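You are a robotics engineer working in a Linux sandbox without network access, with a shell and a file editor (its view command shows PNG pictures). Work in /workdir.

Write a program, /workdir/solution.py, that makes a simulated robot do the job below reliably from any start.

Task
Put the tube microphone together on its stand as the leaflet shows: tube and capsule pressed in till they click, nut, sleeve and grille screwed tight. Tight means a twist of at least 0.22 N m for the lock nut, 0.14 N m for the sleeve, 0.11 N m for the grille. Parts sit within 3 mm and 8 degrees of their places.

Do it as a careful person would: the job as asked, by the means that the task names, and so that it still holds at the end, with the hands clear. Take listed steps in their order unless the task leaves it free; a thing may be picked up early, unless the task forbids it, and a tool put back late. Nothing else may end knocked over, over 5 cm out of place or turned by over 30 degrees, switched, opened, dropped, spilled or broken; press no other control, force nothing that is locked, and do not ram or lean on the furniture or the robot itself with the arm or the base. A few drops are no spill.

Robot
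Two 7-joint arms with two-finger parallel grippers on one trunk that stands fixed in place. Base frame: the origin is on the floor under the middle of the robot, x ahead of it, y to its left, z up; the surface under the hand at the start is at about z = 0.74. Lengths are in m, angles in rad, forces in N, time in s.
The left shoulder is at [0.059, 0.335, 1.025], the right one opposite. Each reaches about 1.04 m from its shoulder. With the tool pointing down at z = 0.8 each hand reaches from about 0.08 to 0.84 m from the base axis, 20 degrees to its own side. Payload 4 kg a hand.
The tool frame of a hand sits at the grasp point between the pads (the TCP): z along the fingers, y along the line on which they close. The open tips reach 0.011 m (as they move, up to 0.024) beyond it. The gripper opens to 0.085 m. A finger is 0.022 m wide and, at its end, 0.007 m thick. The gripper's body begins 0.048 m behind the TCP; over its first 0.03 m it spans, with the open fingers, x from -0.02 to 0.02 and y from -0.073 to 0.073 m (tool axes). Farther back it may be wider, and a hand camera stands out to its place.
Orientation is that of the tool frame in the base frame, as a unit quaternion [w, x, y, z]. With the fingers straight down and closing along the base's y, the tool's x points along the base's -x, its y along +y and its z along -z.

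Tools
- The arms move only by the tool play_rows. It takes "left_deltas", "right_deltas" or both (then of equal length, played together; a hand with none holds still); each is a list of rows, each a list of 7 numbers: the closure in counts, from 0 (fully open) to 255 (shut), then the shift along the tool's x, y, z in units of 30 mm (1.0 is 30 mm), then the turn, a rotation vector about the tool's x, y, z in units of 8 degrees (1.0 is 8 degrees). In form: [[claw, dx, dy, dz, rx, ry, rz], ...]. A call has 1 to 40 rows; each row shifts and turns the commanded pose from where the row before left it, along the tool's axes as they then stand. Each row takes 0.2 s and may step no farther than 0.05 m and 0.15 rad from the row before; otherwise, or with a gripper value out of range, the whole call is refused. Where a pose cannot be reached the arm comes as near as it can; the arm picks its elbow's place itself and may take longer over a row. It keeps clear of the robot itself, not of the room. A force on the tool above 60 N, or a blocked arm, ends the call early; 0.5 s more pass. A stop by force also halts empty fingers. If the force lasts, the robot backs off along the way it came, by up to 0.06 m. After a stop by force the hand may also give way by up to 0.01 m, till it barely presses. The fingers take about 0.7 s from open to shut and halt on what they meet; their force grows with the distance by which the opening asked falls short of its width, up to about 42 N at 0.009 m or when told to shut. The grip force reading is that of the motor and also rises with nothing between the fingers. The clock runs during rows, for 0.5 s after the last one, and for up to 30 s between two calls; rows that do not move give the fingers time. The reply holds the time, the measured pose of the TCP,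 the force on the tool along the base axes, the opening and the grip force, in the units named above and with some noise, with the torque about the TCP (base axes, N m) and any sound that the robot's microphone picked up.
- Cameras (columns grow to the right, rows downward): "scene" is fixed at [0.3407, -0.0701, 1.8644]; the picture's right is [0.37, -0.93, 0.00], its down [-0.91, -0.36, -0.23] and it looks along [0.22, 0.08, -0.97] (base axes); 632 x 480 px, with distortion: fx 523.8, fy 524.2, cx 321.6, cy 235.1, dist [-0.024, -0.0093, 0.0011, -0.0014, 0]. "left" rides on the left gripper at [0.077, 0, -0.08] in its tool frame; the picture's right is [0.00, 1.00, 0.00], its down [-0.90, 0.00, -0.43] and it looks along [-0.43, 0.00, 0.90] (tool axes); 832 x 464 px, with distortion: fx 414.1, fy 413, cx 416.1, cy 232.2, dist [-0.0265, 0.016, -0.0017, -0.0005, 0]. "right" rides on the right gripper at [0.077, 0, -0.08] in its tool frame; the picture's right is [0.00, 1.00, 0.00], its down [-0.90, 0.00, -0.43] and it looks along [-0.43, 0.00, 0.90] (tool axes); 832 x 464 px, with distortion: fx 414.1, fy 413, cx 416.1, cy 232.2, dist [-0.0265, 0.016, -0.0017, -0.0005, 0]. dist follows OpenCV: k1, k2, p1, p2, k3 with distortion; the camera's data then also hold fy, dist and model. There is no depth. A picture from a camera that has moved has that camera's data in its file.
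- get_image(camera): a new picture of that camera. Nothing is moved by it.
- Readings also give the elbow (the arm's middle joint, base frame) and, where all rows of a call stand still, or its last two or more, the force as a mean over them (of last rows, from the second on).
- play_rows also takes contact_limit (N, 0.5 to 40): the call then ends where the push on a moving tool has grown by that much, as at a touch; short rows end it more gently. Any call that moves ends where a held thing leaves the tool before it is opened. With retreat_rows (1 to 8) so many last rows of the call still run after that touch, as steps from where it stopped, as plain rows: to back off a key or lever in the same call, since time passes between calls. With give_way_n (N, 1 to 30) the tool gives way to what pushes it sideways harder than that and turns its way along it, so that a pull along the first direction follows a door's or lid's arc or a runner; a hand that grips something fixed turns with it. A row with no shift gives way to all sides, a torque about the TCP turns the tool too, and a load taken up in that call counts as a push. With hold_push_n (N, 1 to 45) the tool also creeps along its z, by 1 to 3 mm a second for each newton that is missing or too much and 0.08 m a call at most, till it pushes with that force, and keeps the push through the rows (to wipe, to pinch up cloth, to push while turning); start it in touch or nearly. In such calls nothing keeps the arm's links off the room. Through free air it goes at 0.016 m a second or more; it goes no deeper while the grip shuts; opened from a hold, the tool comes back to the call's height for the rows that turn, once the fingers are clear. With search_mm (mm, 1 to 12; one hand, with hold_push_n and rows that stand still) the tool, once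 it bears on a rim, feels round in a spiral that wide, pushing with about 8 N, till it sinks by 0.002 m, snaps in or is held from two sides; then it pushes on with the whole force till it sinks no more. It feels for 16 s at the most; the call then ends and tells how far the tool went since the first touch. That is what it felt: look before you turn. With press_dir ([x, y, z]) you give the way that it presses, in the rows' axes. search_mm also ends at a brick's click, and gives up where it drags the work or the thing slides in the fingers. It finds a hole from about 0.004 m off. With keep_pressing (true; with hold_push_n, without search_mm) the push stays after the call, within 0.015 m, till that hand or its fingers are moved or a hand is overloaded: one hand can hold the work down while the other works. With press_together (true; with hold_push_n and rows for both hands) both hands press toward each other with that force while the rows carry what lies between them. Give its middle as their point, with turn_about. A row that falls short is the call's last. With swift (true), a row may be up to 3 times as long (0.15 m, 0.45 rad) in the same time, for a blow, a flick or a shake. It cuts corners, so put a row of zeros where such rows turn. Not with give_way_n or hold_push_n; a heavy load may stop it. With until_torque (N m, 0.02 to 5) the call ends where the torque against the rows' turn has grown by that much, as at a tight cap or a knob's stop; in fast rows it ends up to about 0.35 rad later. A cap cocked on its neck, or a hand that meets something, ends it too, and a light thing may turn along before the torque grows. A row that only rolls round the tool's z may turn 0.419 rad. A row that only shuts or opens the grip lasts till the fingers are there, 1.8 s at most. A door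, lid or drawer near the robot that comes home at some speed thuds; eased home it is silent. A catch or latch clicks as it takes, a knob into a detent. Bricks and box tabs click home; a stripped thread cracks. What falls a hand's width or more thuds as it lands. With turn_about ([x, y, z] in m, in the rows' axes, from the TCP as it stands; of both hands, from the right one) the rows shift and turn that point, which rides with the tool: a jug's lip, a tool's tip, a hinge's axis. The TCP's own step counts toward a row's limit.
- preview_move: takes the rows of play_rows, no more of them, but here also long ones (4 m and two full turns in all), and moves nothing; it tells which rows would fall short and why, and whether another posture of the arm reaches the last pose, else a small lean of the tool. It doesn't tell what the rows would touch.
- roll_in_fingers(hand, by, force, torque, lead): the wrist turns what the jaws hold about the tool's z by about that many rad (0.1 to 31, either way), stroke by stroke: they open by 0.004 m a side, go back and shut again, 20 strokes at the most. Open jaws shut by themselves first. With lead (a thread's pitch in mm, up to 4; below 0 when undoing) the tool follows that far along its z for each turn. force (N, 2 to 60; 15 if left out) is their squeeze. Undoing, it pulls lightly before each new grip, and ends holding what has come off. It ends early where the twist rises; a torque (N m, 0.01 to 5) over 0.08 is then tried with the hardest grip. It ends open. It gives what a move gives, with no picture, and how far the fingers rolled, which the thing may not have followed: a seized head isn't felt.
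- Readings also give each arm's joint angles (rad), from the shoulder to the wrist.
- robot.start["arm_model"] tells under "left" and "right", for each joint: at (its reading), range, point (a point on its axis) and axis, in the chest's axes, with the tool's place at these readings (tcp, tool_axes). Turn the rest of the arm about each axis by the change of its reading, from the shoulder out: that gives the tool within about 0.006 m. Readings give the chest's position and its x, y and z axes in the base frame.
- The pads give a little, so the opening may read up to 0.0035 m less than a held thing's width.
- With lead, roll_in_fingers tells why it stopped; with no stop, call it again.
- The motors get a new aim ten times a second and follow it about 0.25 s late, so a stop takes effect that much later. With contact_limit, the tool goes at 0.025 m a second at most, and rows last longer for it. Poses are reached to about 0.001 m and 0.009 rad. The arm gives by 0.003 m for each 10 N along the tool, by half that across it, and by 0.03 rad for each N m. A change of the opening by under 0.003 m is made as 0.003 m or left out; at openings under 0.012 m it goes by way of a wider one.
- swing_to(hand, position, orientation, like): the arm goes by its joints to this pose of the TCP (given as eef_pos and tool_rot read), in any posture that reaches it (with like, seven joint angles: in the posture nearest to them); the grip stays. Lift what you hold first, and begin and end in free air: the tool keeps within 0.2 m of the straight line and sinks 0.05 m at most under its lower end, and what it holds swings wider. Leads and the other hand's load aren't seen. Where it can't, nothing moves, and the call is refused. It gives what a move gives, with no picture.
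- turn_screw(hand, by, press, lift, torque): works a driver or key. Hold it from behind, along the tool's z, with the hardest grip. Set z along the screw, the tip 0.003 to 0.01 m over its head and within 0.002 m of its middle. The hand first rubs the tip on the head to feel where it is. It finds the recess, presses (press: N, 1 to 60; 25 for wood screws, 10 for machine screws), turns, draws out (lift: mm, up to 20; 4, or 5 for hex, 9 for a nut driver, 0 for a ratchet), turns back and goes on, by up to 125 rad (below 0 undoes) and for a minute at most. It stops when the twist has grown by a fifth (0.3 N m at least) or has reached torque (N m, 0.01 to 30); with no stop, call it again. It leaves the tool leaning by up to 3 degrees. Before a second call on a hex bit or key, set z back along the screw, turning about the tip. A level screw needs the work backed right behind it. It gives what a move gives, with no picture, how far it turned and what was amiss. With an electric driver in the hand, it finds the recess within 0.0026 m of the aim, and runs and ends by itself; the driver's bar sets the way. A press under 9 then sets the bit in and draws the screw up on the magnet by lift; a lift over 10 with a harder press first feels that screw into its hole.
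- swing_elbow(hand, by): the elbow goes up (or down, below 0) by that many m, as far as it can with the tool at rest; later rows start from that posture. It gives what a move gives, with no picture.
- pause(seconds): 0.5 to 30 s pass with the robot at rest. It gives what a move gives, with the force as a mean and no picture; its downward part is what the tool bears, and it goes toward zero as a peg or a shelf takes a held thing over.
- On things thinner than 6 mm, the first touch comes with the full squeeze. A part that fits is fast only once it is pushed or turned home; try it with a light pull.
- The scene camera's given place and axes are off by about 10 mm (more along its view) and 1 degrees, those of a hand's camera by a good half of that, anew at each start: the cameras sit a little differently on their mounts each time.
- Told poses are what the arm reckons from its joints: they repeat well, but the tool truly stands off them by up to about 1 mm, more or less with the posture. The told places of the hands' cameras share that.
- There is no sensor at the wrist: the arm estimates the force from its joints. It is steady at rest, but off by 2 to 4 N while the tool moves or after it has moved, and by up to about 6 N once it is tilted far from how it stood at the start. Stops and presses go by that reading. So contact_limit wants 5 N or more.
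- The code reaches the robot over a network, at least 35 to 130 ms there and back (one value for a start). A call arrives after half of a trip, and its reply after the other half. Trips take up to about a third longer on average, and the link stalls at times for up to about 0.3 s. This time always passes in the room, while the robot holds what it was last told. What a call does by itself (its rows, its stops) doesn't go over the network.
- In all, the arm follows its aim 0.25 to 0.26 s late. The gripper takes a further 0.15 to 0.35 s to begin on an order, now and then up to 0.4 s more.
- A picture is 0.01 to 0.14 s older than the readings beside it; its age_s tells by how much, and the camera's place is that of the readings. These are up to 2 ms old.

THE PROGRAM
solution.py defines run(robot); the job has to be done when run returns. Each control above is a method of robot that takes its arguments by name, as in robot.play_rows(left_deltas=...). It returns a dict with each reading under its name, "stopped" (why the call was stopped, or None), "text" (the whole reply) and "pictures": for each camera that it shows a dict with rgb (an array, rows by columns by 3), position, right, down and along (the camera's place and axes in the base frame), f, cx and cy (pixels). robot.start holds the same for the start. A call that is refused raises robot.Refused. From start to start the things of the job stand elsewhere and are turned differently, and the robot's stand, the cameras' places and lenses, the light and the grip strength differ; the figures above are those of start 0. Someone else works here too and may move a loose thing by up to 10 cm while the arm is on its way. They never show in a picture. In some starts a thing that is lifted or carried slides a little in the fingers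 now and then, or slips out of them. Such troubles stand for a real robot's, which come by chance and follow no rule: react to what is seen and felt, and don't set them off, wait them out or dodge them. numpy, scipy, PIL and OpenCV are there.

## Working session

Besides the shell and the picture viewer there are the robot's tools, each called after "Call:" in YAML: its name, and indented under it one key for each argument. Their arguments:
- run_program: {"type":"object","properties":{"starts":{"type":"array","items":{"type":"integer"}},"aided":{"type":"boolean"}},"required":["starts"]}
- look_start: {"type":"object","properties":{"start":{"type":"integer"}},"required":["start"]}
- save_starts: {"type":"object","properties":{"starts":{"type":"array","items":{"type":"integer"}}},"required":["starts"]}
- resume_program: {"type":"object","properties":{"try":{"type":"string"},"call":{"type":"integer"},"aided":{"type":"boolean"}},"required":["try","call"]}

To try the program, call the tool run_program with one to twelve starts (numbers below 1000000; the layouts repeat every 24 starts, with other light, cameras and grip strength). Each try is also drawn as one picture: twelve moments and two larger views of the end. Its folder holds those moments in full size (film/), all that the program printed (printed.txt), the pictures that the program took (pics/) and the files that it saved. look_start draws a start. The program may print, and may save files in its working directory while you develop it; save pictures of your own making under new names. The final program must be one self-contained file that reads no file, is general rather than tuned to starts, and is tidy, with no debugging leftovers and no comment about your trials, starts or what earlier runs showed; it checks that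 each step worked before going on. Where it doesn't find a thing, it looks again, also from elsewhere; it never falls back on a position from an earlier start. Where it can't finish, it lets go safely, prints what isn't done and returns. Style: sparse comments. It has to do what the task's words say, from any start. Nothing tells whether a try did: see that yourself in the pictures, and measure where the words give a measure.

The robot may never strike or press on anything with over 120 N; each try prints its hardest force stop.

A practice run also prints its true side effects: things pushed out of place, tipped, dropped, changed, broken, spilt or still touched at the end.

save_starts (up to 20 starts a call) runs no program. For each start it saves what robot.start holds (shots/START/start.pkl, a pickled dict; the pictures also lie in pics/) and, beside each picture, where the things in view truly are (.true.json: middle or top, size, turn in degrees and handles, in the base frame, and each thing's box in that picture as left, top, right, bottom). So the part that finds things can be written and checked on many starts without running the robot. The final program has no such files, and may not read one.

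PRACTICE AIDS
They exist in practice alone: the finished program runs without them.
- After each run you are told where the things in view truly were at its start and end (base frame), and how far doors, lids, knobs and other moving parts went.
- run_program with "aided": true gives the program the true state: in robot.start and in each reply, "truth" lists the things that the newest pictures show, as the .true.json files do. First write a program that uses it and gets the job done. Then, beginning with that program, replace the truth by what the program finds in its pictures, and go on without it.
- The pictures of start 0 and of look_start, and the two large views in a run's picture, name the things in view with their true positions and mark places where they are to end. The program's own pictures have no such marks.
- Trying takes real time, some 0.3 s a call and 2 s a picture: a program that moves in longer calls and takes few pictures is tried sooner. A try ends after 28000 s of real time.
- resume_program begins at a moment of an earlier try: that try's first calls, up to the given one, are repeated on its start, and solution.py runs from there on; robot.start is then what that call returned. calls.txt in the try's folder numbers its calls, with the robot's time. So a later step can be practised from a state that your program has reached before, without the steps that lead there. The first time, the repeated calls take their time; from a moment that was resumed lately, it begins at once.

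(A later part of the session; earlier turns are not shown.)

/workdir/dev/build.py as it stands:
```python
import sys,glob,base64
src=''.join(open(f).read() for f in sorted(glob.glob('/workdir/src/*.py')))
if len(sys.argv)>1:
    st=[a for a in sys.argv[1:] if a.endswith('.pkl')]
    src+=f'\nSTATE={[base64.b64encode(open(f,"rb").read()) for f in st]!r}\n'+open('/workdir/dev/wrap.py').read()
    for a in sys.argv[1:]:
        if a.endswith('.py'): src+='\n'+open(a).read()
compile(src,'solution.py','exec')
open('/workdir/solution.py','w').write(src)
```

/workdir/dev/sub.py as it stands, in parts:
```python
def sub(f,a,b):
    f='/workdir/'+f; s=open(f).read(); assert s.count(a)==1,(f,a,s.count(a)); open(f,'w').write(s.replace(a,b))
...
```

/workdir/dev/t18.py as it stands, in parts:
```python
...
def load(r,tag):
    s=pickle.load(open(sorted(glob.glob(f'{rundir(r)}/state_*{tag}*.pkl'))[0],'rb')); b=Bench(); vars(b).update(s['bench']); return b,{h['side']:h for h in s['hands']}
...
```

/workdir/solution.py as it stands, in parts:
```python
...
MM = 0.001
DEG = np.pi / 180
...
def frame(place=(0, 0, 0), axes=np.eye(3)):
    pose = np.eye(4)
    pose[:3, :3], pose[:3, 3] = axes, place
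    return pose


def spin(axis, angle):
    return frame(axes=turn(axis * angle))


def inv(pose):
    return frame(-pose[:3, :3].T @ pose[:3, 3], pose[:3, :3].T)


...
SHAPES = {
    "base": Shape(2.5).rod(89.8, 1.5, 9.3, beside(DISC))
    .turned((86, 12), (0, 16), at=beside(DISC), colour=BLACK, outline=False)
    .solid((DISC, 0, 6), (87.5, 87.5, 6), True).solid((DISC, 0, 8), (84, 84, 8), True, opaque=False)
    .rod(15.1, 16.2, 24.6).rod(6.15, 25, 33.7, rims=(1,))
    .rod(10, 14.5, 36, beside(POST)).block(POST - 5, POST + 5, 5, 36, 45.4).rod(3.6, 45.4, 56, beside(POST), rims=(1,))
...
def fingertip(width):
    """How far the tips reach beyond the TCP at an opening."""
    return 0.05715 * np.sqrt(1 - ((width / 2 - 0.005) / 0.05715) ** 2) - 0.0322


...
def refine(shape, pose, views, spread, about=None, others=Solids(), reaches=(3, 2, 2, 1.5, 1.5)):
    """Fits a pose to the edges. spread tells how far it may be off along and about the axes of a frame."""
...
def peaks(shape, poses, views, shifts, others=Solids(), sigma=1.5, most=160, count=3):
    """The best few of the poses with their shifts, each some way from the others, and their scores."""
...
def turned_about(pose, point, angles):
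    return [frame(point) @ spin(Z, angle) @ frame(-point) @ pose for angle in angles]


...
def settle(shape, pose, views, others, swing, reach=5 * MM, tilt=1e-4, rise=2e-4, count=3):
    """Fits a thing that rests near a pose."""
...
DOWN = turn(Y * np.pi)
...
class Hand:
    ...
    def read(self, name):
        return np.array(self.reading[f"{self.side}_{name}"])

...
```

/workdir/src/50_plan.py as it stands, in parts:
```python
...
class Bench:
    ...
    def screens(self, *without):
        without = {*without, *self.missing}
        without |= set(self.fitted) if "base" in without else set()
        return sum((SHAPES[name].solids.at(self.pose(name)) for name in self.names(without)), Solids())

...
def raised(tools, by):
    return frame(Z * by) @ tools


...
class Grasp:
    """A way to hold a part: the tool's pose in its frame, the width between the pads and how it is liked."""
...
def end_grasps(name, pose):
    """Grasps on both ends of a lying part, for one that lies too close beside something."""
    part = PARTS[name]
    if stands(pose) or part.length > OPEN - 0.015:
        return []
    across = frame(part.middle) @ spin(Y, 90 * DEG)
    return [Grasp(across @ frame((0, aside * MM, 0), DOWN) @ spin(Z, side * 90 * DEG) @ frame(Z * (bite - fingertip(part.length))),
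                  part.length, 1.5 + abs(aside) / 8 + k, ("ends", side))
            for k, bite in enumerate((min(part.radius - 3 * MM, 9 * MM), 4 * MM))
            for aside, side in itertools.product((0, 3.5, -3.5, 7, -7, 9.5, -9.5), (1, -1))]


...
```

```bash
cd /workdir; cat src/55_scout.py
```

```text
# ---------------------------------------------------------------- getting about and keeping track of things

# In the order in which the things are looked for: the radius of the patch of colour that each shows from above.
PATCHES = {"base": 0.06, "holder": 0.035, "filter": 0.035, "leaflet": 0.06, "sleeve": 0.023, "ring": 0.012,
           "mount": 0.03, "body": 0.018, "grille": 0.022, "capsule": 0.012, "tube": 0.012, "nut": 0.012}
STATIONS = {"left": [(0.42, 0.42), (0.64, 0.42), (0.62, 0.14)], "right": [(0.40, 0.08), (0.42, -0.22), (0.64, -0.2)]}
SURVEY_TURNS = (0, 80 * DEG, -80 * DEG)
FAR_EDGE = Solids.one(frame((1.2, 0, TABLE)), (0.255, 1, 0.2))
LEAFLET_FOOT = Solids.one(frame((-0.007, 0, 0.01)), (0.011, 0.21, 0.01))
UNEXPLORED = Solids.one(frame((0.7, 0.1, 0.85)), (0.4, 0.7, 0.11))


def rests(name, upset):
    """Poses in which a thing may rest on the table, each with whether its turn counts."""
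    if name not in PARTS:
        return [(np.eye(4), True)]
    part = PARTS[name]
    upright, flipped, lying = (np.eye(4), name in KEYED), (part.flipped, name in KEYED), (part.lying, True)
    usual = [upright if part.squat else lying]
    unusual = {"ring": [lying], "filter": [], "tube": [], "mount": [flipped], "capsule": [flipped]}
    return usual + unusual.get(name, [flipped, lying if part.squat else upright]) if upset else usual


class Scout:
    """Moves the arms about the bench and finds out where the things are."""

    def __init__(self, robot):
        self.bench, self.parked, self.unexplored = Bench(), set(), UNEXPLORED
        self.hands = [Hand(robot, side) for side in HANDS]
        self.hands[0].other, self.hands[1].other = self.hands[::-1]

    def obstacles(self, hand):
        return self.bench.hulls() + self.unexplored + ROOM + hand.other.solids() + hand.other.camera_solid()

    def park(self, hand):
        if hand.side not in self.parked:
            place = (0.27, 0.52 if hand.side == "left" else -0.52, 1.1)
            tools = np.array([frame(place, turn(Z * angle) @ DOWN) for angle in ROUND[::3]])
            cost, postures = hand.rate(tools[:, None], ROOM)
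            hand.travel(tools[cost.argmin()], postures[cost.argmin()], self.obstacles(hand))
            self.parked.add(hand.side)

    def go(self, hand, tool, posture):
        self.park(hand.other)
        self.parked.discard(hand.side)
        hand.travel(tool, posture, self.obstacles(hand))

    def nearest_hand(self, point):
        """The handiest one to look at a point with; the filter would cover half of a picture."""
        return min(self.hands, key=lambda hand: norm(hand.chain.shoulder - point)
                   + 0.25 * (hand.side in self.parked) + (hand.cargo == "filter"))

    # ------------------------------------------------------------ taking pictures

    def glance(self, hand, doubt=False):
        """A picture; it also tells how the part in the fingers sits now."""
        view = hand.picture()
        if hand.cargo:
            hand.held, shape = self.fit_held(hand, view, doubt), SHAPES[hand.cargo]
            view.blockers += (shape.hull if hand.cargo == "filter" else shape.solids).at(view.tool @ hand.held)
        return view

    def fit_held(self, hand, view, doubt):
        """The held part's pose in the tool frame. It may have slid and turned between the pads, far if it was pushed."""
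        name, screens, tool = hand.cargo, self.bench.screens(), view.tool
        shape = SHAPES[name].squeezed(hand.gripped[1, :3], hand.width / hand.grasp.width if name == "ring" else 1)
        spread = np.array([6e-4, 3e-4, 6e-4, 0.002, 0.002, 0.002]) * shape.contrast
        unmoved, support = refine(shape, tool @ hand.gripped, [view], spread, tool, screens)
        pitches = grid(21 if doubt else 6, 1.5 if name == "filter" else 3, [[DEG]])
        rolls = grid(5 * (name in KEYED), 2.5, [[DEG]])
        poses = [tool @ spin(Y, pitch) @ hand.gripped @ spin(Z, roll) for pitch in pitches for roll in rolls]
        spread[3:] += 0.02 * (Y + abs(hand.gripped[:3, 2]) * (name in KEYED))

        def likely(pose):
            off, askew = apart(inv(tool) @ pose @ inv(hand.gripped), np.eye(4))
            return 1 / (1 + (off / 0.03 + askew) / (1 + 2 * doubt))

        def worth(pose, edges):
            return edges + (0.3 * refine(SHOULDER, pose, [view], np.zeros(6), None, screens, (2,))[1] if name == "filter" else 0)

        shifts = grid(6 * MM, 0.6 * MM, tool[:3, [0, 2]].T)
        fits = [refine(shape, pose, [view], spread, tool, screens)
                for pose, _ in peaks(shape, poses, [view], shifts, screens, most=300, count=5)]
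        if name == "filter":
            fits += [refine(shape, pose, [view], spread, tool, screens, (5, 4, 3, 2, 1.5, 1.5))
                     for pose in filter_guesses(tool @ hand.gripped, view, screens, likely)]
        better, slid = max(((worth(*fit) * likely(fit[0]), inv(tool) @ fit[0]) for fit in fits), key=lambda fit: fit[0])
        if better < 1.1 * worth(unmoved, support) + 0.015:
            return inv(tool) @ unmoved
        hand.gripped = slid
        return slid

    def views_of(self, hand, point, distance, tilts, without=(), along=0, across=0):
        """A view of a point for each of the tilts, from as different sides as may be, and best along or across a line."""
        moves, views = rate_looks(hand, self.bench, point, distance, (0, 15, 30, 45), without), []
        for tilt in tilts if moves else ():
            def cost(move):
                sight = (move.tool @ CAMERA)[:3, 2]
                alike = [2 * dot(sight, view.pose[:3, 2]) - 1.5 * apart(move.tool, view.tool)[1] for view in views]
                awry = abs(np.arccos(-sight[2] * 0.9999) - tilt * DEG) - abs(dot(sight, along)) + 1.5 * abs(dot(sight, across))
                return move.cost + 4 * awry + max(alike, default=0)
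            for move in sorted(moves, key=cost)[:15:5]:
                with contextlib.suppress(Unreachable):
                    self.go(hand, move.tool, move.posture)
                    views.append(self.glance(hand))
                    break
        return views

    def survey(self, hand, yaw):
        views = []
        for x, y in STATIONS[hand.side]:
            tool = frame((x, y, TABLE + 0.3), turn(Z * yaw) @ DOWN)
            cost, postures = hand.rate(tool[None, None], self.bench.hulls() + ROOM)
            if np.isfinite(cost[0]):
                with contextlib.suppress(Unreachable):
                    self.go(hand, tool, postures[0])
                    views.append(self.glance(hand))
        return views

    # ------------------------------------------------------------ finding things

    def explore(self):
        """Finds the base, learns from it how the cameras sit, and finds everything else."""
        views = {hand: [] for hand in self.hands}
        for yaw in SURVEY_TURNS:
            for hand in self.hands:
                views[hand] += self.survey(hand, yaw)
            if "base" in self.bench.missing:
                self.first_sight(views)
            if "base" not in self.bench.missing:
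                self.review(sum(views.values(), []), yaw != 0)
            if not self.bench.missing:
                break
        if "base" in self.bench.missing:
            raise LookupError("the stand base was not found")
        self.unexplored = Solids()
        for hand in self.hands[::-1]:
            self.calibrate(hand)
        return True

    def first_sight(self, views):
        for hand, own in views.items():
            hand.table = np.median([view.table_colour() for view in own], 0)
            for view in own:
                view.table = hand.table
        mounts = {hand: find_fingers(own) for hand, own in views.items()}
        for place in blobs(BLACK, PATCHES["base"], 0.012, sum(views.values(), []), Solids(), count=3):
            fits = {hand: calibrate(own, frame((*place[:2], TABLE)), mounts[hand]) for hand, own in views.items()}
            _, base, support, _ = max(fits.values(), key=lambda fit: fit[2])
            if support > 0.2:
                self.bench.note("base", base)
                for hand, own in views.items():
                    hand.mount = fits[hand][0]
                    for view in own:
                        view.mount = hand.mount
                return

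    def calibrate(self, hand):
        for _ in range(3):
            middle = apply(self.bench.poses["base"], (DISC * MM, 0, 0.02))
            views = self.views_of(hand, middle, 0.23, (15, 15, 40), ("base",))
            if not views:
                return
            mount, base, support, latest = calibrate(views, self.bench.poses["base"], hand.mount)
            if support > 0.2 and latest > 0.4 * support:
                hand.mount, self.bench.poses["base"] = mount, base
                return
            self.find("base", middle)

    def review(self, views, upset=True):
        """Notes which things the views show to be gone, and looks in them for all that are missing."""
        bench, sightings = self.bench, {}
        bench.missing |= {name for name, pose in bench.poses.items()
                          if name != "base" and absent(SHAPES[name], pose, views, bench.screens(name))}
        for name in PATCHES:
            if name in bench.missing:
                sighting = sightings[name] = self.hunt(name, views, upset)
                if sighting.sure if name in PARTS else sighting.credible:
                    bench.note(name, sighting.pose)
        return sightings

    def hunt(self, name, views, upset):
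        shape, screens = self.bench.shape(name), self.bench.screens(name)
        if name == "filter" and "holder" in self.bench.poses:
            sighting = settle(shape, raised(self.bench.poses["holder"], FILTER_FOOT), views, screens, 0, 2 * MM, 0.01)
            if sighting.credible:
                return sighting
        hulls = self.bench.hulls(name, *self.bench.missing, *self.bench.fitted) + FAR_EDGE if name in PARTS else Solids()
        if name == "tube" and "leaflet" in self.bench.poses:  # the dark gap under it looks like the tube
            hulls += LEAFLET_FOOT.at(self.bench.poses["leaflet"])
        tops = [TABLE_TOP] + [self.bench.disc()] * (upset and name in PARTS and "base" not in self.bench.missing)
        best = best_of([hunt(shape, *rest, views, screens, hulls, PATCHES[name], top)
                        for rest in rests(name, upset) for top in tops[:1 if name == "filter" else 2]])
        if upset and name == "filter" and best.support < 0.3:  # it is so long that it seldom comes to lie flat
            places = blobs(BLACK, PATCHES[name], 0.025, views, screens, hulls, count=2)
            return best_of([best] + [slanted(name, place, views, screens, True) for place in places])
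        return best

    def find(self, name, near):
        """Looks for a thing that is not where it was: first about there, then everywhere."""
        bench, near, best = self.bench, np.r_[near[:2], TABLE], UNSEEN
        for k, yaw in enumerate((0, *SURVEY_TURNS)):
            bench.missing.add(name)
            views = [] if k else self.views_of(self.nearest_hand(near), near, 0.36, (15, 15))
            sighting = self.review(views or sum((self.survey(hand, yaw) for hand in self.hands), []))[name]
            if sighting.pose is not None and name in PARTS:
                sighting = self.study(name, sighting)
            best = best_of([best, sighting])
            if best.sure if name in PARTS else best.credible:
                break
        if not best.credible:
            raise LookupError(f"the {name} was not found")
        bench.note(name, best.pose)
        if name == "base":
            self.orient_base()

    def study(self, name, sighting, again=True):
        """Finds from close by how a part has come to rest."""
        bench, part = self.bench, PARTS[name]
        bench.note(name, sighting.pose)
        if name == "filter" and self.in_holder():
            return sighting
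        middle, along = apply(sighting.pose, part.middle), sighting.pose[:3, 2] * (1, 1, 0)
        views = self.views_of(self.nearest_hand(middle), middle, max(0.225, 1.3 * part.length), (30, 45), (name,), along)
        if not views:
            return sighting
        place = apply(sighting.pose, SCREEN[:3, 3] if name == "filter" else part.middle)
        propped = bench.hulls(name, *bench.missing).distance(place) < part.length + 0.03
        sighting = best_of([self.hunt(name, views, True), slanted(name, place, views, bench.screens(name), propped)])
        if again and sighting.credible and norm(apply(sighting.pose, part.middle) - middle) > 0.03:
            return self.study(name, sighting, False)
        if name == "nut" and sighting.credible:
            sighting.pose = nut_way_round(sighting.pose, views)
        return sighting

    def orient_base(self):
        """Finds from close by how the base is turned, which hardly shows from afar."""
        bench = self.bench
        shape, screens, pose = bench.shape("base"), bench.screens("base"), bench.poses["base"]
        middle = apply(pose, X * DISC * MM)
        views = self.views_of(self.nearest_hand(middle), raised(pose, 0.04)[:3, 3], 0.26, (30, 30), ("base", *bench.fitted))
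        if views:
            pose = seek(SHAPES["base"], [pose], views, grid(0.02, 0.002), screens, 3)[0]
            turns = turned_about(pose, apply(pose, X * DISC * MM), np.arange(120) * 3 * DEG)
            pose = seek(shape, turns, views, grid(0.004, 0.002), screens, 2, 600)[0]
            bench.poses["base"] = refine(shape, pose, views, (3e-3, 3e-3, 3e-4, 1e-4, 1e-4, 0.05), None, screens, (5, 4, 3, 2, 2, 1.5))[0]

    def spot(self, name, view, reach, anywhere=False):
        """Fits a loose thing about where it is thought to be; tells whether it is there."""
        shape, pose, screens = self.bench.shape(name), self.bench.poses[name], self.bench.screens(name)
        if name == "filter" and self.in_holder():
            self.spot("holder", view, reach)
            self.bench.poses[name] = pose = raised(self.bench.poses["holder"], FILTER_FOOT)
            return settle(shape, pose, [view], screens, 0, 2 * MM, 0.01).credible
        perched = name in PARTS and self.bench.on_base(name)
        swing = 7 * DEG if name not in PARTS or name in KEYED or not stands(pose) else 0
        sightings = [settle(shape, pose, [view], screens, swing, reach, *PERCHED * int(perched))]
        if anywhere:
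            middle = apply(sightings[0].pose, PARTS[name].middle)
            if not stands(pose) and name not in ("tube", "nut"):
                sightings.append(settle(shape, turned_about(sightings[0].pose, middle, [np.pi])[0], [view], screens, swing, reach))
            other = self.hunt(name, [view], False)
            if other.credible and not perched and norm(apply(other.pose, PARTS[name].middle) - middle) > reach + 5 * MM:
                sightings.append(other.doubted(0.85))
        sighting = best_of(sightings)
        if sighting.credible:
            self.bench.poses[name] = nut_way_round(sighting.pose, [view]) if anywhere and name == "nut" else sighting.pose
        return sighting.credible

    def in_holder(self):
        poses = self.bench.poses
        return "holder" in poses and stands(poses["filter"]) and apart(poses["holder"], poses["filter"])[0] < 0.012

    def sight_base(self, views, name):
        """Fits the base, and the part on which another is to sit; tells whether the newest view shows the base there."""
        bench = self.bench
        shape, screens, known = bench.shape("base"), bench.screens("base"), bench.poses["base"]
        spread = (1e-3, 1e-3, 3e-4, 1e-4, 1e-4, 0.006 if name in ("mount", "nut", "filter") else 1e-4)
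        pose, support = refine(shape, known, views, spread, None, screens, (4, 3, 2, 2, 1.5, 1.5))
        if len(views) == 1:
            nudged = seek(shape, [known], views, grid(6 * MM, MM), screens, 2)[0]
            nudged, better = refine(shape, nudged, views, spread, None, screens, (3, 2, 2, 1.5, 1.5))
            pose = nudged if better > 1.2 * support + 0.02 else pose
        if refine(shape, pose, views[-1:], np.zeros(6), None, screens, (2,))[1] < (0.11 if len(views) == 1 else 0.07):
            return len(views[-1].outline(shape, known, screens)[0]) < 40
        bench.poses["base"], below = pose, BEARERS.get(name)
        if below:
            spread = (3e-4, 3e-4, 1e-5, 1e-5, 1e-5, 0.005)
            bench.fitted[below] = inv(pose) @ refine(SHAPES[below], bench.pose(below), views, spread, None, bench.screens(below))[0]
        return True

    def register(self, view, name):
        """Sets a view right by what it shows of the stand and of the parts on it but one."""
        bench = self.bench
        shape, known = bench.shape("base", name), bench.poses["base"]
        screens = bench.screens("base") + SHAPES[name].solids.at(bench.seat(name))
        pose = seek(shape, [known], [view], grid(4 * MM, MM, view.pose[:3, :2].T), screens, 2, 400)[0]
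        pose, support = refine(shape, pose, [view], np.repeat([1.5 * MM, 0.004], 3), raised(pose, 0.05), screens, (4, 3, 2, 2, 1.5, 1.5))
        if support > 0.15:
            view.mount = inv(view.told) @ known @ inv(pose) @ view.pose

    def sight_seated(self, name, views, askew):
        """Fits a part on or over its seat."""
        part, shape, screens = PARTS[name], SHAPES[name], self.bench.screens(name)
        seat = self.bench.seat(name)
        poses = yaws(seat, seat[:3, 3], 42 * DEG * (name == "mount"), 3 * DEG)
        shifts = np.arange(-3 * MM, min(part.sinks, 0.03) + 6 * MM, 0.7 * MM)[:, None] * Z
        spread = (1e-3, 1e-3, 3e-3, 0.03, 0.03, 0.03) if askew else (4e-4, 4e-4, 3e-3, 0.005, 0.005, 0.02)
        if askew:
            poses += [seat @ spin(np.array([np.cos(way), np.sin(way), 0]), tip * DEG) for way in ROUND[::3] for tip in (8, 16)]
            shifts = (shifts[::2, None] + grid(6 * MM, 1.5 * MM)).reshape(-1, 3)
        elif name == "filter":  # its foot has some play in the socket
            poses = [seat @ frame(axes=turn(lean + Z * roll * DEG)) for lean in grid(2.8 * DEG, 0.7 * DEG) for roll in (-3, 0, 3)]
        fits = [refine(shape, pose, views, spread, None, screens) for pose, _ in peaks(shape, poses, views, shifts, screens, most=300)]
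        pose, support = max(fits, key=lambda fit: fit[1])
        return Sighting(pose, support, colour_match(shape, pose, views, screens)[0])
```

```bash
cd /workdir; awk 'length>130 {print FILENAME": "FNR": "$0}' src/*.py; python3 - <<'E'
import ast,re,collections
s=open('/workdir/solution.py').read(); t=ast.parse(s)
names=collections.Counter(re.findall(r'[A-Za-z_]\w*',s))
defs=set()
for n in ast.walk(t):
    if isinstance(n,(ast.FunctionDef,ast.ClassDef)): defs.add(n.name)
    if isinstance(n,ast.Name) and isinstance(n.ctx,ast.Store): defs.add(n.id)
    if isinstance(n,ast.Attribute) and isinstance(n.ctx,ast.Store): defs.add(n.attr)
    if isinstance(n,ast.arg): defs.add(n.arg)
print([d for d in defs if names[d]<2])
for f in ast.walk(t):
    if isinstance(f,ast.FunctionDef):
        st={n.id for n in ast.walk(f) if isinstance(n,ast.Name) and isinstance(n.ctx,ast.Store)}|{a.arg for a in f.args.args}
        ld={n.id for n in ast.walk(f) if isinstance(n,ast.Name) and isinstance(n.ctx,ast.Load)}
        if st-ld-{'_','self'}: print(f.name,st-ld-{'_','self'})
E
grep -nE "open\(|pickle|truth|print\(" solution.py
```

```text
src/50_plan.py: 190:     return [Grasp(across @ frame((0, aside * MM, 0), DOWN) @ spin(Z, side * 90 * DEG) @ frame(Z * (bite - fingertip(part.length))),
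src/55_scout.py: 248:             bench.poses["base"] = refine(shape, pose, views, (3e-3, 3e-3, 3e-4, 1e-4, 1e-4, 0.05), None, screens, (5, 4, 3, 2, 2, 1.5))[0]
src/55_scout.py: 263:                 sightings.append(settle(shape, turned_about(sightings[0].pose, middle, [np.pi])[0], [view], screens, swing, reach))
src/55_scout.py: 291:             bench.fitted[below] = inv(pose) @ refine(SHAPES[below], bench.pose(below), views, spread, None, bench.screens(below))[0]
src/55_scout.py: 300:         pose, support = refine(shape, pose, [view], np.repeat([1.5 * MM, 0.004], 3), raised(pose, 0.05), screens, (4, 3, 2, 2, 1.5, 1.5))
src/55_scout.py: 316:         fits = [refine(shape, pose, views, spread, None, screens) for pose, _ in peaks(shape, poses, views, shifts, screens, most=300)]
['__add__']
1934:                print(f"{title}: {trouble}; trying again")
2287:            print(f"the {name} is pressed fully home, but no click was heard")
2369:        print(f"Stopped: {trouble}")
2373:    print("Not done: " + "; ".join(left) if left else "The microphone is assembled.")
```

```bash
cd /workdir; python3 - <<'E'
import sys; sys.path.insert(0,'/workdir/dev')
from sub import *
sub('src/50_plan.py','''    across = frame(part.middle) @ spin(Y, 90 * DEG)
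    return [Grasp(across @ frame((0, aside * MM, 0), DOWN) @ spin(Z, side * 90 * DEG) @ frame(Z * (bite - fingertip(part.length))),
''','''    across, tip = frame(part.middle) @ spin(Y, 90 * DEG), fingertip(part.length)
    return [Grasp(across @ frame((0, aside * MM, 0), DOWN) @ spin(Z, side * 90 * DEG) @ frame(Z * (bite - tip)),
''')
f='src/55_scout.py'
sub(f,'''            bench.poses["base"] = refine(shape, pose, views, (3e-3, 3e-3, 3e-4, 1e-4, 1e-4, 0.05), None, screens, (5, 4, 3, 2, 2, 1.5))[0]
''','''            spread = (3e-3, 3e-3, 3e-4, 1e-4, 1e-4, 0.05)
            bench.poses["base"] = refine(shape, pose, views, spread, None, screens, (5, 4, 3, 2, 2, 1.5))[0]
''')
sub(f,'''                sightings.append(settle(shape, turned_about(sightings[0].pose, middle, [np.pi])[0], [view], screens, swing, reach))
''','''                end_for_end = turned_about(sightings[0].pose, middle, [np.pi])[0]
                sightings.append(settle(shape, end_for_end, [view], screens, swing, reach))
''')
sub(f,'''            bench.fitted[below] = inv(pose) @ refine(SHAPES[below], bench.pose(below), views, spread, None, bench.screens(below))[0]
''','''            bearer = refine(SHAPES[below], bench.pose(below), views, spread, None, bench.screens(below))[0]
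            bench.fitted[below] = inv(pose) @ bearer
''')
sub(f,'''        pose, support = refine(shape, pose, [view], np.repeat([1.5 * MM, 0.004], 3), raised(pose, 0.05), screens, (4, 3, 2, 2, 1.5, 1.5))
''','''        spread = np.repeat([1.5 * MM, 0.004], 3)
        pose, support = refine(shape, pose, [view], spread, raised(pose, 0.05), screens, (4, 3, 2, 2, 1.5, 1.5))
''')
sub(f,'''        fits = [refine(shape, pose, views, spread, None, screens) for pose, _ in peaks(shape, poses, views, shifts, screens, most=300)]
''','''        fits = [refine(shape, pose, views, spread, None, screens)
                for pose, _ in peaks(shape, poses, views, shifts, screens, most=300)]
''')
E
python3 dev/build.py; python3 -c "import solution" && md5sum solution.py && cp solution.py dev/final_a.py; rm -rf __pycache__
```

```text
0e8893ce0c6ec25dca33a57ccf76ec0d  solution.py
```

Call:
run_program:
  starts: [504,509,514,519,523,512]

```text
start 504: the program ran to its end; ended at 1232 s after 423 calls; force stops 0; side effects: none; picture: runs/042_start504/film.png
truly, at the start (base frame, m): stand base middle [0.68, 0.024, 0.768], turned 169.0 degrees; rubber ring middle [0.588, 0.287, 0.745], turned -42.0 degrees; shock mount middle [0.707, 0.333, 0.751], turned -118.0 degrees; microphone body middle [0.872, 0.446, 0.763], turned 77.0 degrees; pop filter middle [0.763, -0.168, 0.851], turned -94.0 degrees; lock nut middle [0.572, 0.17, 0.749], turned 61.0 degrees; vacuum tube middle [0.52, -0.154, 0.75], turned 16.0 degrees; sleeve middle [0.694, -0.308, 0.763], turned 126.0 degrees; capsule middle [0.541, -0.2, 0.752], turned -109.0 degrees; grille middle [0.524, 0.059, 0.763], turned 101.0 degrees
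truly, at the end (base frame, m): stand base middle [0.68, 0.024, 0.768], turned 169.0 degrees; shock mount middle [0.681, 0.02, 0.787], turned 167.0 degrees; microphone body middle [0.685, 0.036, 0.803], turned 53.0 degrees; pop filter middle [0.697, 0.097, 0.865], turned 168.0 degrees; lock nut middle [0.67, -0.027, 0.797], turned 17.0 degrees; sleeve middle [0.685, 0.036, 0.861], turned -120.0 degrees; grille middle [0.685, 0.036, 0.925], turned -114.0 degrees
mount: it is not where it was; trying again
The microphone is assembled.

start 509: the program ran to its end; ended at 1089 s after 376 calls; force stops 0; side effects: none; picture: runs/042_start509/film.png
truly, at the start (base frame, m): stand base middle [0.71, 0.147, 0.768], turned 95.0 degrees; rubber ring middle [0.73, 0.342, 0.745], turned 74.0 degrees; shock mount middle [0.486, 0.39, 0.751], turned -53.0 degrees; microphone body middle [0.535, 0.221, 0.763], turned 131.0 degrees; pop filter middle [0.861, -0.139, 0.851], turned -91.0 degrees; lock nut middle [0.696, 0.508, 0.749], turned -61.0 degrees; vacuum tube middle [0.507, 0.157, 0.75], turned 5.0 degrees; sleeve middle [0.7, -0.001, 0.763], turned -13.0 degrees; capsule middle [0.524, -0.115, 0.752], turned 159.0 degrees; grille middle [0.549, 0.041, 0.763], turned -54.0 degrees
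truly, at the end (base frame, m): stand base middle [0.711, 0.147, 0.768], turned 95.0 degrees; shock mount middle [0.708, 0.147, 0.787], turned 95.0 degrees; microphone body middle [0.725, 0.148, 0.803], turned 120.0 degrees; pop filter middle [0.785, 0.156, 0.865], turned -85.0 degrees; lock nut middle [0.659, 0.142, 0.797], turned -105.0 degrees; sleeve middle [0.725, 0.148, 0.861], turned -142.0 degrees; grille middle [0.725, 0.148, 0.925], turned -134.0 degrees
The microphone is assembled.

start 514: the program ran to its end; ended at 1020 s after 333 calls; force stops 0; side effects: none; picture: runs/042_start514/film.png
truly, at the start (base frame, m): stand base middle [0.647, 0.102, 0.768], turned -92.0 degrees; rubber ring middle [0.487, 0.388, 0.745], turned -2.0 degrees; shock mount middle [0.43, 0.043, 0.751], turned -108.0 degrees; microphone body middle [0.659, 0.449, 0.763], turned -85.0 degrees; pop filter middle [0.664, -0.189, 0.851], turned -91.0 degrees; lock nut middle [0.641, 0.308, 0.749], turned -84.0 degrees; vacuum tube middle [0.597, -0.278, 0.75], turned 79.0 degrees; sleeve middle [0.686, -0.06, 0.763], turned 82.0 degrees; capsule middle [0.594, -0.074, 0.752], turned -41.0 degrees; grille middle [0.46, -0.1, 0.763], turned 175.0 degrees; parts holder middle [0.594, -0.187, 0.752], turned -91.0 degrees
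truly, at the end (base frame, m): stand base middle [0.647, 0.102, 0.768], turned -92.0 degrees; shock mount middle [0.65, 0.102, 0.787], turned -92.0 degrees; microphone body middle [0.635, 0.103, 0.803], turned -175.0 degrees; pop filter middle [0.574, 0.103, 0.865], turned -92.0 degrees; lock nut middle [0.699, 0.1, 0.797], turned 13.0 degrees; sleeve middle [0.635, 0.103, 0.861], turned -157.0 degrees; grille middle [0.635, 0.103, 0.925], turned 64.0 degrees
The microphone is assembled.

start 519: the program ran to its end; ended at 1026 s after 344 calls; force stops 0; side effects: none; picture: runs/042_start519/film.png
truly, at the start (base frame, m): stand base middle [0.639, 0.243, 0.768], turned -97.0 degrees; rubber ring middle [0.491, 0.268, 0.745], turned 63.0 degrees; shock mount middle [0.458, 0.467, 0.751], turned -35.0 degrees; microphone body middle [0.783, 0.535, 0.763], turned -159.0 degrees; pop filter middle [0.775, -0.096, 0.851], turned -99.0 degrees; lock nut middle [0.696, 0.422, 0.749], turned -112.0 degrees; vacuum tube middle [0.635, 0.055, 0.75], turned 84.0 degrees; sleeve middle [0.441, 0.195, 0.763], turned 24.0 degrees; capsule middle [0.559, -0.014, 0.752], turned 5.0 degrees; grille middle [0.524, 0.085, 0.763], turned -104.0 degrees
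truly, at the end (base frame, m): stand base middle [0.639, 0.243, 0.768], turned -97.0 degrees; shock mount middle [0.642, 0.243, 0.787], turned -97.0 degrees; microphone body middle [0.627, 0.246, 0.803], turned 157.0 degrees; pop filter middle [0.567, 0.255, 0.865], turned -97.0 degrees; lock nut middle [0.691, 0.237, 0.797], turned -122.0 degrees; sleeve middle [0.627, 0.246, 0.861], turned -133.0 degrees; grille middle [0.627, 0.246, 0.925], turned 99.0 degrees
The microphone is assembled.

start 523: the program ran to its end; ended at 1411 s after 478 calls; force stops 0; side effects: none; picture: runs/042_start523/film.png
truly, at the start (base frame, m): stand base middle [0.646, 0.127, 0.768], turned -174.0 degrees; rubber ring middle [0.388, 0.156, 0.745], turned -134.0 degrees; shock mount middle [0.686, 0.33, 0.751], turned -99.0 degrees; microphone body middle [0.708, 0.526, 0.763], turned -109.0 degrees; pop filter middle [0.7, -0.13, 0.851], turned -90.0 degrees; lock nut middle [0.656, 0.459, 0.749], turned -117.0 degrees; vacuum tube middle [0.462, 0.014, 0.75], turned 120.0 degrees; sleeve middle [0.597, -0.254, 0.763], turned -140.0 degrees; capsule middle [0.529, -0.069, 0.752], turned -27.0 degrees; grille middle [0.432, 0.228, 0.763], turned -1.0 degrees
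truly, at the end (base frame, m): stand base middle [0.647, 0.126, 0.768], turned -174.0 degrees; shock mount middle [0.648, 0.123, 0.787], turned -175.0 degrees; microphone body middle [0.647, 0.139, 0.803], turned 178.0 degrees; pop filter middle [0.641, 0.199, 0.865], turned -174.0 degrees; lock nut middle [0.652, 0.074, 0.797], turned 153.0 degrees; sleeve middle [0.647, 0.139, 0.861], turned 132.0 degrees; grille middle [0.647, 0.138, 0.925], turned 153.0 degrees
ring: it has left the fingers; trying again
ring: it is not on its seat; trying again
ring: the left arm was stopped: stopped (left hand): the held thing left the tool; the commanded pose is now the measured one; trying again
grille: the left arm was stopped: stopped (left hand): the held thing left the tool; the commanded pose is now the measured one; trying again
The microphone is assembled.

start 512: the program ran to its end; ended at 1133 s after 398 calls; force stops 1, the hardest at 80 N; side effects: none; picture: runs/042_start512/film.png
truly, at the start (base frame, m): stand base middle [0.525, 0.227, 0.768], turned 90.0 degrees; rubber ring middle [0.738, 0.437, 0.745], turned -31.0 degrees; shock mount middle [0.704, 0.307, 0.751], turned 12.0 degrees; microphone body middle [0.683, 0.171, 0.763], turned 122.0 degrees; pop filter middle [0.79, -0.153, 0.851], turned -86.0 degrees; lock nut middle [0.679, 0.467, 0.749], turned -72.0 degrees; vacuum tube middle [0.503, -0.086, 0.75], turned -117.0 degrees; sleeve middle [0.625, 0.056, 0.763], turned 79.0 degrees; capsule middle [0.527, 0.039, 0.752], turned -178.0 degrees; grille middle [0.68, -0.051, 0.763], turned -42.0 degrees; parts holder middle [0.72, -0.157, 0.752], turned -86.0 degrees
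truly, at the end (base frame, m): stand base middle [0.526, 0.227, 0.768], turned 90.0 degrees; shock mount middle [0.523, 0.227, 0.787], turned 90.0 degrees; microphone body middle [0.54, 0.227, 0.803], turned 74.0 degrees; pop filter middle [0.6, 0.229, 0.865], turned -91.0 degrees; lock nut middle [0.474, 0.227, 0.797], turned -47.0 degrees; sleeve middle [0.54, 0.227, 0.861], turned -148.0 degrees; grille middle [0.54, 0.227, 0.925], turned -78.0 degrees
filter: the left arm was stopped: stopped (left hand): the force on the tool passed its limit at 80 N (the readings are from after the stop); the commanded pose is now the measured one; trying again
filter: it is not on its seat; trying again
The microphone is assembled.
```

```bash
cd /workdir; ls runs/042_start512 runs/042_start512/film; ls runs/042_start512/pics | tail -32; tail -62 runs/042_start512/calls.txt | cut -c1-220
```

```text
runs/042_start512:
calls.txt
film
film.png
pics
printed.txt
solution.py

runs/042_start512/film:
00_0s.png
01_48s.png
02_119s.png
03_163s.png
04_204s.png
05_257s.png
06_353s.png
07_458s.png
08_572s.png
09_719s.png
10_955s.png
11_1133s.png
366_left.json
366_left.png
369_left.json
369_left.png
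372_left.json
372_left.png
379_left.json
379_left.png
383_left.json
383_left.png
392_left.json
392_left.png
398_left.json
398_left.png
406_right.json
406_right.png
410_right.json
410_right.png
416_right.json
416_right.png
419_right.json
419_right.png
421_right.json
421_right.png
424_right.json
424_right.png
430_right.json
430_right.png
433_right.json
433_right.png
438_right.json
438_right.png
337 986.6 s swing_to
338 988.9 s swing_to
339 989.7 s swing_to
340 989.8 s get_image
341 994.9 s swing_to
342 997.3 s swing_to
343 999.4 s swing_to
344 1000.1 s play_rows
345 1002.7 s play_rows
346 1006.6 s swing_to
347 1009.4 s swing_to
348 1009.5 s get_image
349 1011.4 s swing_to
350 1017.9 s swing_to
351 1021.7 s swing_to
352 1023.8 s swing_to
353 1025.4 s swing_to
354 1025.5 s get_image
355 1034.2 s play_rows
356 1036.9 s play_rows
357 1038.9 s swing_to
358 1042.7 s swing_to
359 1047.3 s swing_to
360 1051.5 s swing_to
361 1052.8 s swing_to
362 1052.8 s get_image
363 1059.0 s play_rows
364 1061.0 s play_rows
365 1061.0 s get_image
366 1063.4 s play_rows
367 1064.7 s play_rows
368 1067.3 s play_rows
369 1069.3 s swing_to
370 1070.5 s swing_to
371 1070.6 s get_image
372 1074.5 s swing_to
373 1075.6 s swing_to
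374 1075.6 s get_image
375 1079.1 s play_rows
376 1079.2 s get_image
377 1082.1 s play_rows
378 1083.8 s play_rows
379 1083.8 s get_image
380 1087.7 s play_rows
381 1094.6 s play_rows
382 1096.0 s play_rows
383 1097.1 s play_rows
384 1099.6 s play_rows
385 1099.7 s get_image
386 1101.4 s swing_to
387 1103.0 s swing_to
388 1103.0 s get_image
389 1104.4 s swing_to
390 1110.4 s swing_to
391 1112.9 s swing_to
392 1114.1 s swing_to
393 1114.1 s get_image
394 1120.2 s play_rows
395 1122.8 s play_rows
396 1126.9 s swing_to
397 1130.8 s swing_to
398 1133.2 s swing_to
```

View /workdir/runs/042_start512/film.png

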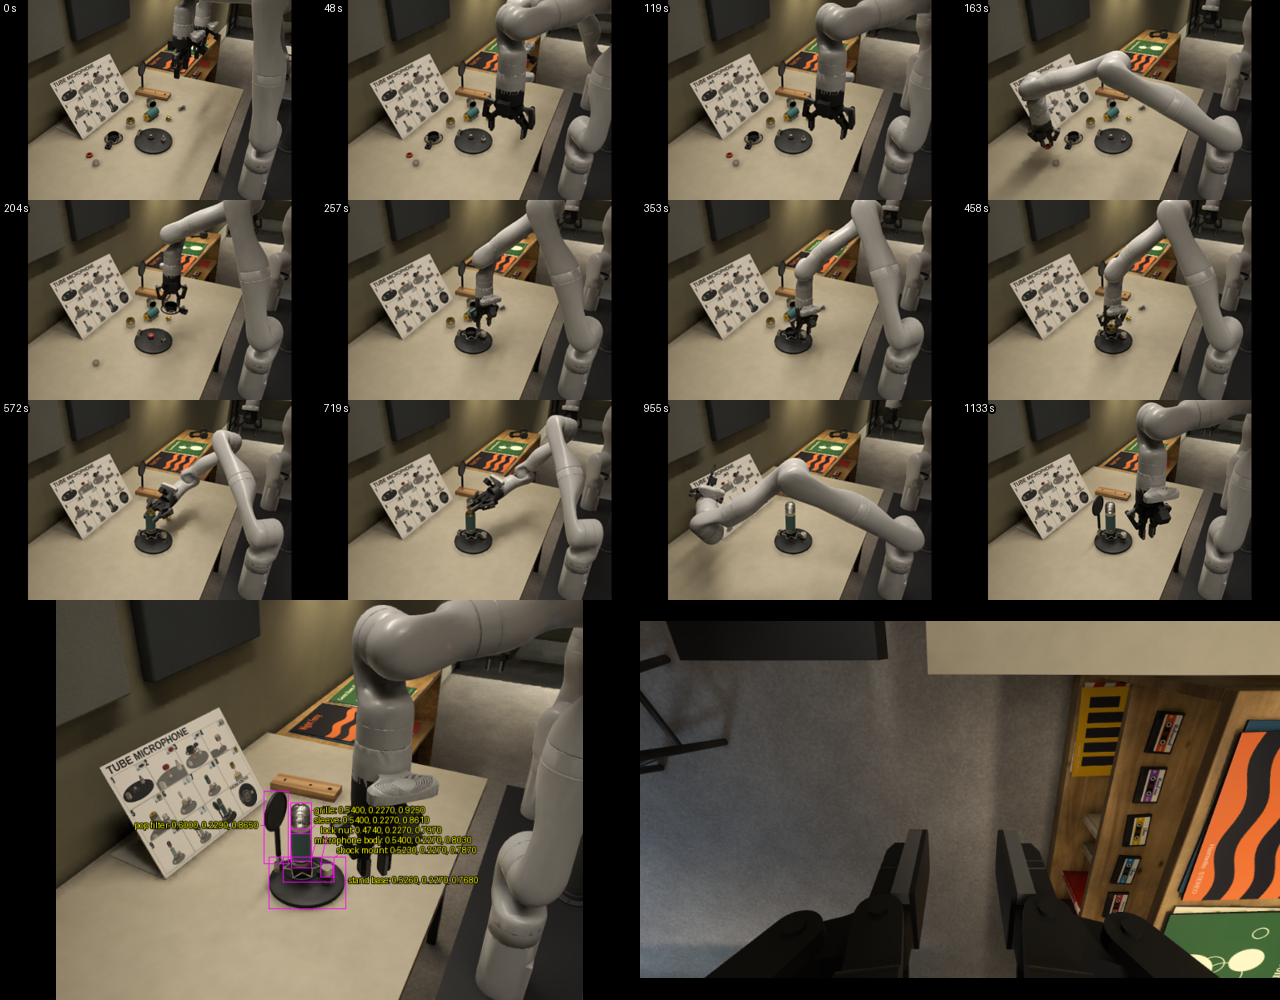

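```bash
cd /workdir; sed -n 296,345p runs/042_start512/calls.txt | tr '\n' ';' ; echo; cat runs/042_start512/printed.txt; ls runs/042_start512/pics | grep png | tail -32 | tr '\n' ' '; cat runs/042_start512/pics/366_left.json
```

```text
296 880.7 s play_rows;297 894.7 s play_rows;298 899.1 s play_rows;299 900.2 s play_rows;300 901.1 s play_rows;301 901.9 s play_rows;302 906.1 s play_rows;303 907.3 s play_rows;304 908.0 s play_rows;305 908.7 s play_rows;306 913.5 s play_rows;307 916.1 s play_rows;308 916.1 s get_image;309 924.8 s play_rows;310 925.9 s swing_to;311 931.4 s swing_to;312 933.4 s swing_to;313 936.2 s swing_to;314 936.2 s get_image;315 944.2 s play_rows;316 944.2 s get_image;317 946.8 s play_rows;318 948.1 s play_rows;319 950.6 s play_rows;320 952.7 s swing_to;321 955.0 s swing_to;322 957.6 s swing_to;323 957.6 s get_image;324 961.0 s swing_to;325 962.8 s swing_to;326 962.8 s get_image;327 966.2 s play_rows;328 967.0 s play_rows;329 967.0 s get_image;330 969.8 s play_rows;331 972.2 s play_rows;332 979.0 s play_rows;333 979.8 s play_rows;334 980.9 s play_rows;335 983.4 s play_rows;336 983.5 s get_image;337 986.6 s swing_to;338 988.9 s swing_to;339 989.7 s swing_to;340 989.8 s get_image;341 994.9 s swing_to;342 997.3 s swing_to;343 999.4 s swing_to;344 1000.1 s play_rows;345 1002.7 s play_rows;
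filter: the left arm was stopped: stopped (left hand): the force on the tool passed its limit at 80 N (the readings are from after the stop); the commanded pose is now the measured one; trying again
filter: it is not on its seat; trying again
The microphone is assembled.
277_left.png 279_left.png 281_left.png 289_left.png 296_right.png 298_right.png 303_right.png 307_right.png 310_right.png 312_right.png 315_right.png 322_right.png 328_left.png 350_left.png 356_left.png 358_left.png 366_left.png 369_left.png 372_left.png 379_left.png 383_left.png 392_left.png 398_left.png 406_right.png 410_right.png 416_right.png 419_right.png 421_right.png 424_right.png 430_right.png 433_right.png 438_right.png {"position": [0.4913, 0.3605, 1.032], "right": [-0.9917, -0.1287, -0.0043], "down": [-0.0803, 0.6442, -0.7606], "along": [0.1007, -0.754, -0.6491], "f": 414.1, "cx": 416.1, "cy": 232.2, "fy": 413.0, "dist": [-0.0265, 0.016, -0.0017, -0.0005, 0], "model": "radial", "age_s": 0.037}
```

View /workdir/runs/042_start512/film/10_955s.png

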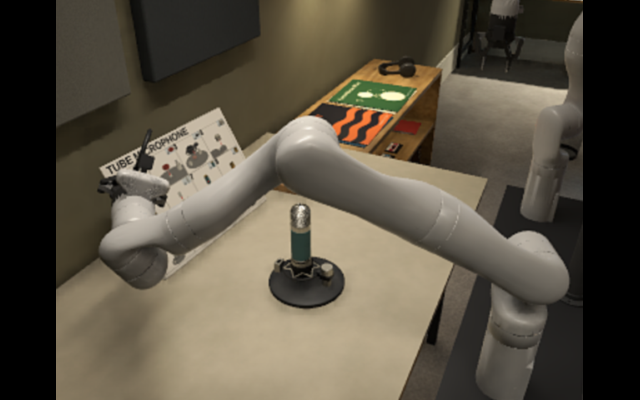

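```bash
cd /workdir; python3 - <<'E'
import cv2,numpy as np,json
F=['369_left','372_left','379_left','383_left','392_left','398_left','406_right','410_right']
ims=[]
for f in F:
    im=cv2.imread(f'runs/042_start512/pics/{f}.png'); im=(255*(im/255.)**0.7).astype(np.uint8); cv2.putText(im,f,(10,25),0,0.8,(0,255,0),2); ims.append(cv2.resize(im,None,fx=0.85,fy=0.85))
    d=json.load(open(f'runs/042_start512/pics/{f}.json')); print(f,d['position'],d['along'],d['right'])
cv2.imwrite('pics/a.png',np.vstack([np.hstack(ims[k:k+2]) for k in range(0,8,2)]))
E
```

```text
369_left [0.5917, 0.294, 1.0103] [0.0957, -0.7504, -0.6541] [-0.9924, -0.1231, -0.0039]
372_left [0.5928, 0.2945, 0.9825] [0.096, -0.7513, -0.6529] [-0.9924, -0.1231, -0.0042]
379_left [0.5888, 0.3449, 0.962] [0.0858, -0.7593, -0.645] [-0.993, -0.1172, 0.0058]
383_left [0.6017, 0.3683, 1.005] [0.0012, -0.7048, -0.7094] [-1.0, 0.0006, -0.0023]
392_left [0.6012, 0.3686, 1.0048] [0.0004, -0.7089, -0.7053] [-1.0, 0.0001, -0.0005]
398_left [0.6015, 0.0858, 1.0044] [-0.0025, 0.7097, -0.7045] [0.8677, -0.3486, -0.3544]
406_right [0.6178, 0.0902, 0.9811] [-0.0843, 0.7271, -0.6814] [0.9936, 0.1133, -0.0021]
410_right [0.6261, 0.1168, 0.9622] [-0.1737, 0.7528, -0.635] [0.9764, 0.2158, -0.0112]
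```

View /workdir/pics/a.png

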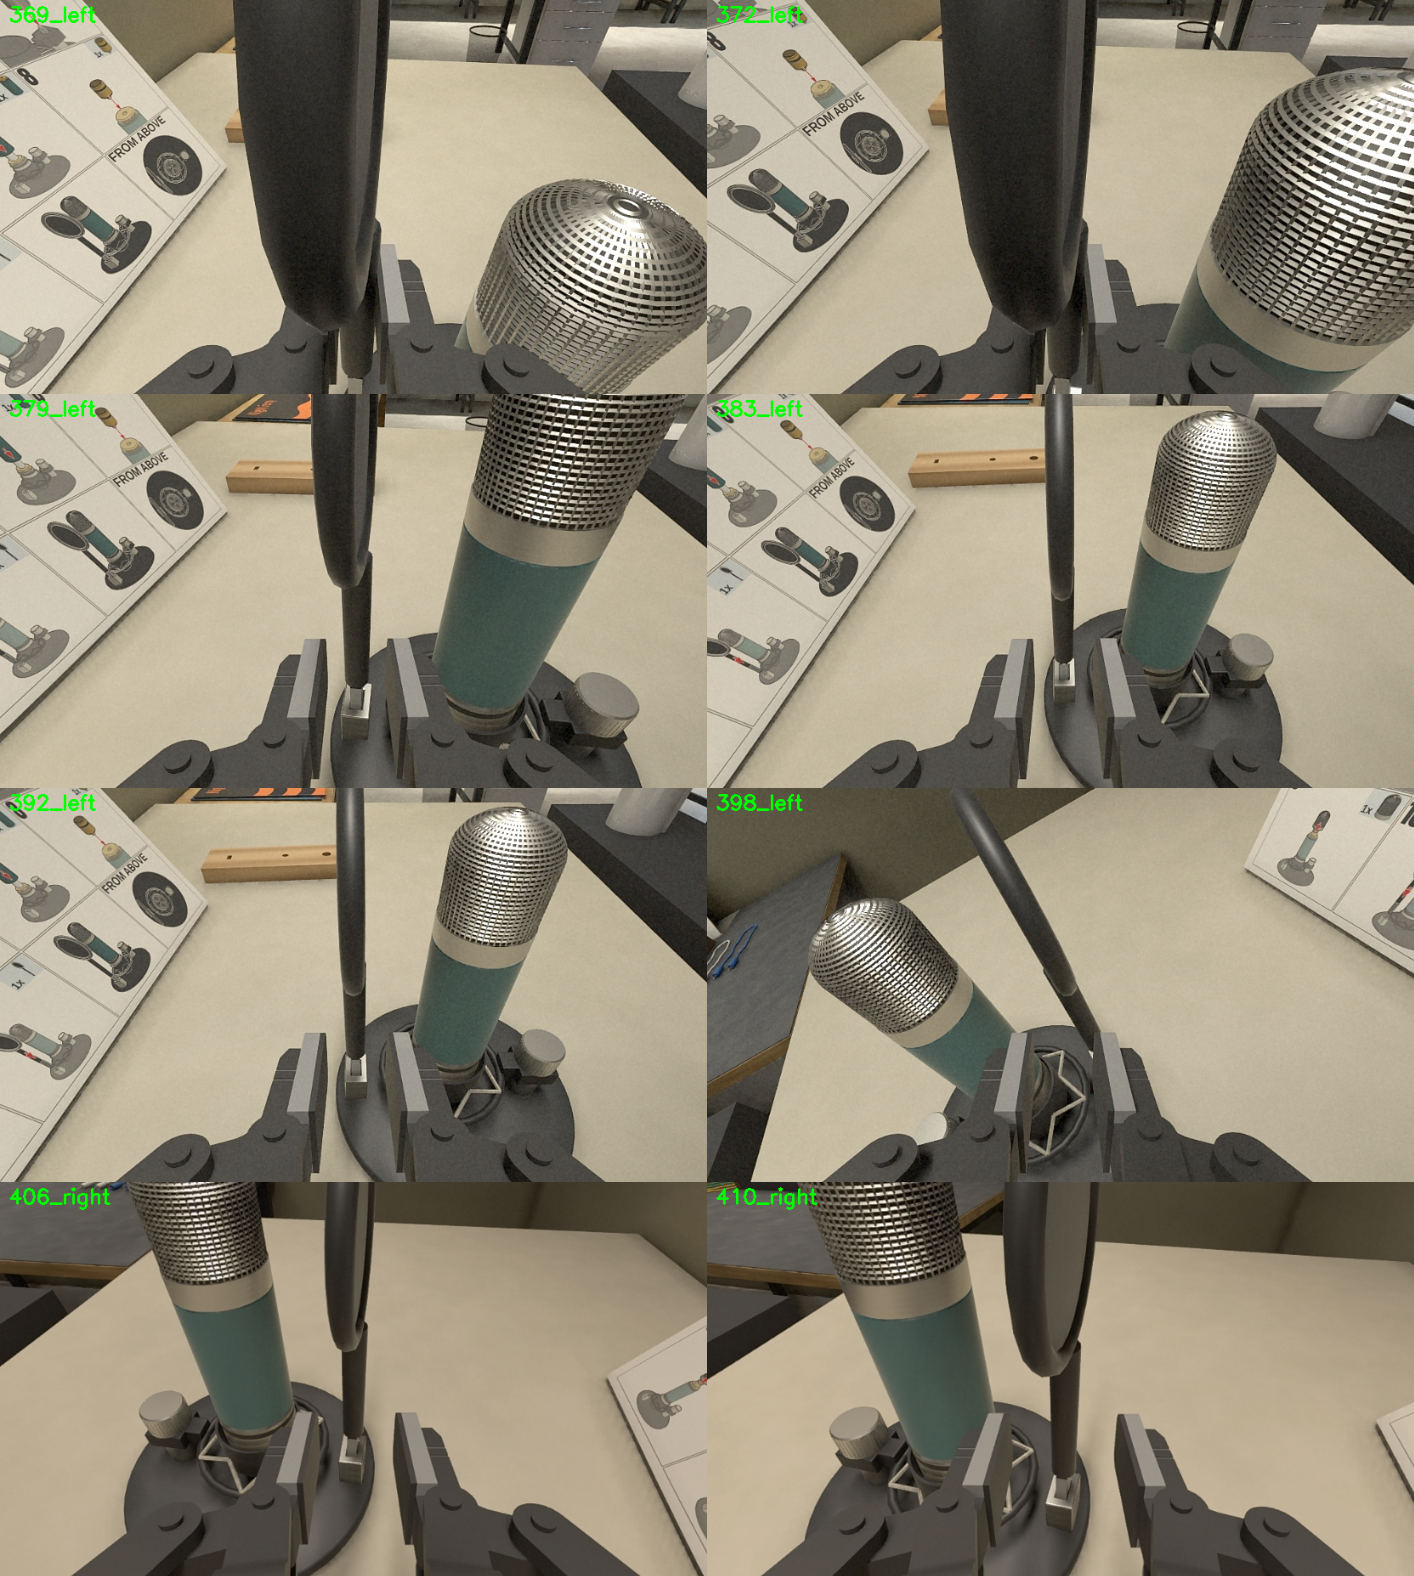

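```bash
cd /workdir; cat > solution.py <<'E'
def run(robot):
    print({k: v for k, v in robot.start.items() if k not in ("pictures", "arm_model")})
    robot.get_image(camera="scene")
    robot.get_image(camera="left")
    robot.get_image(camera="right")
E
```

```text
(no output)
```

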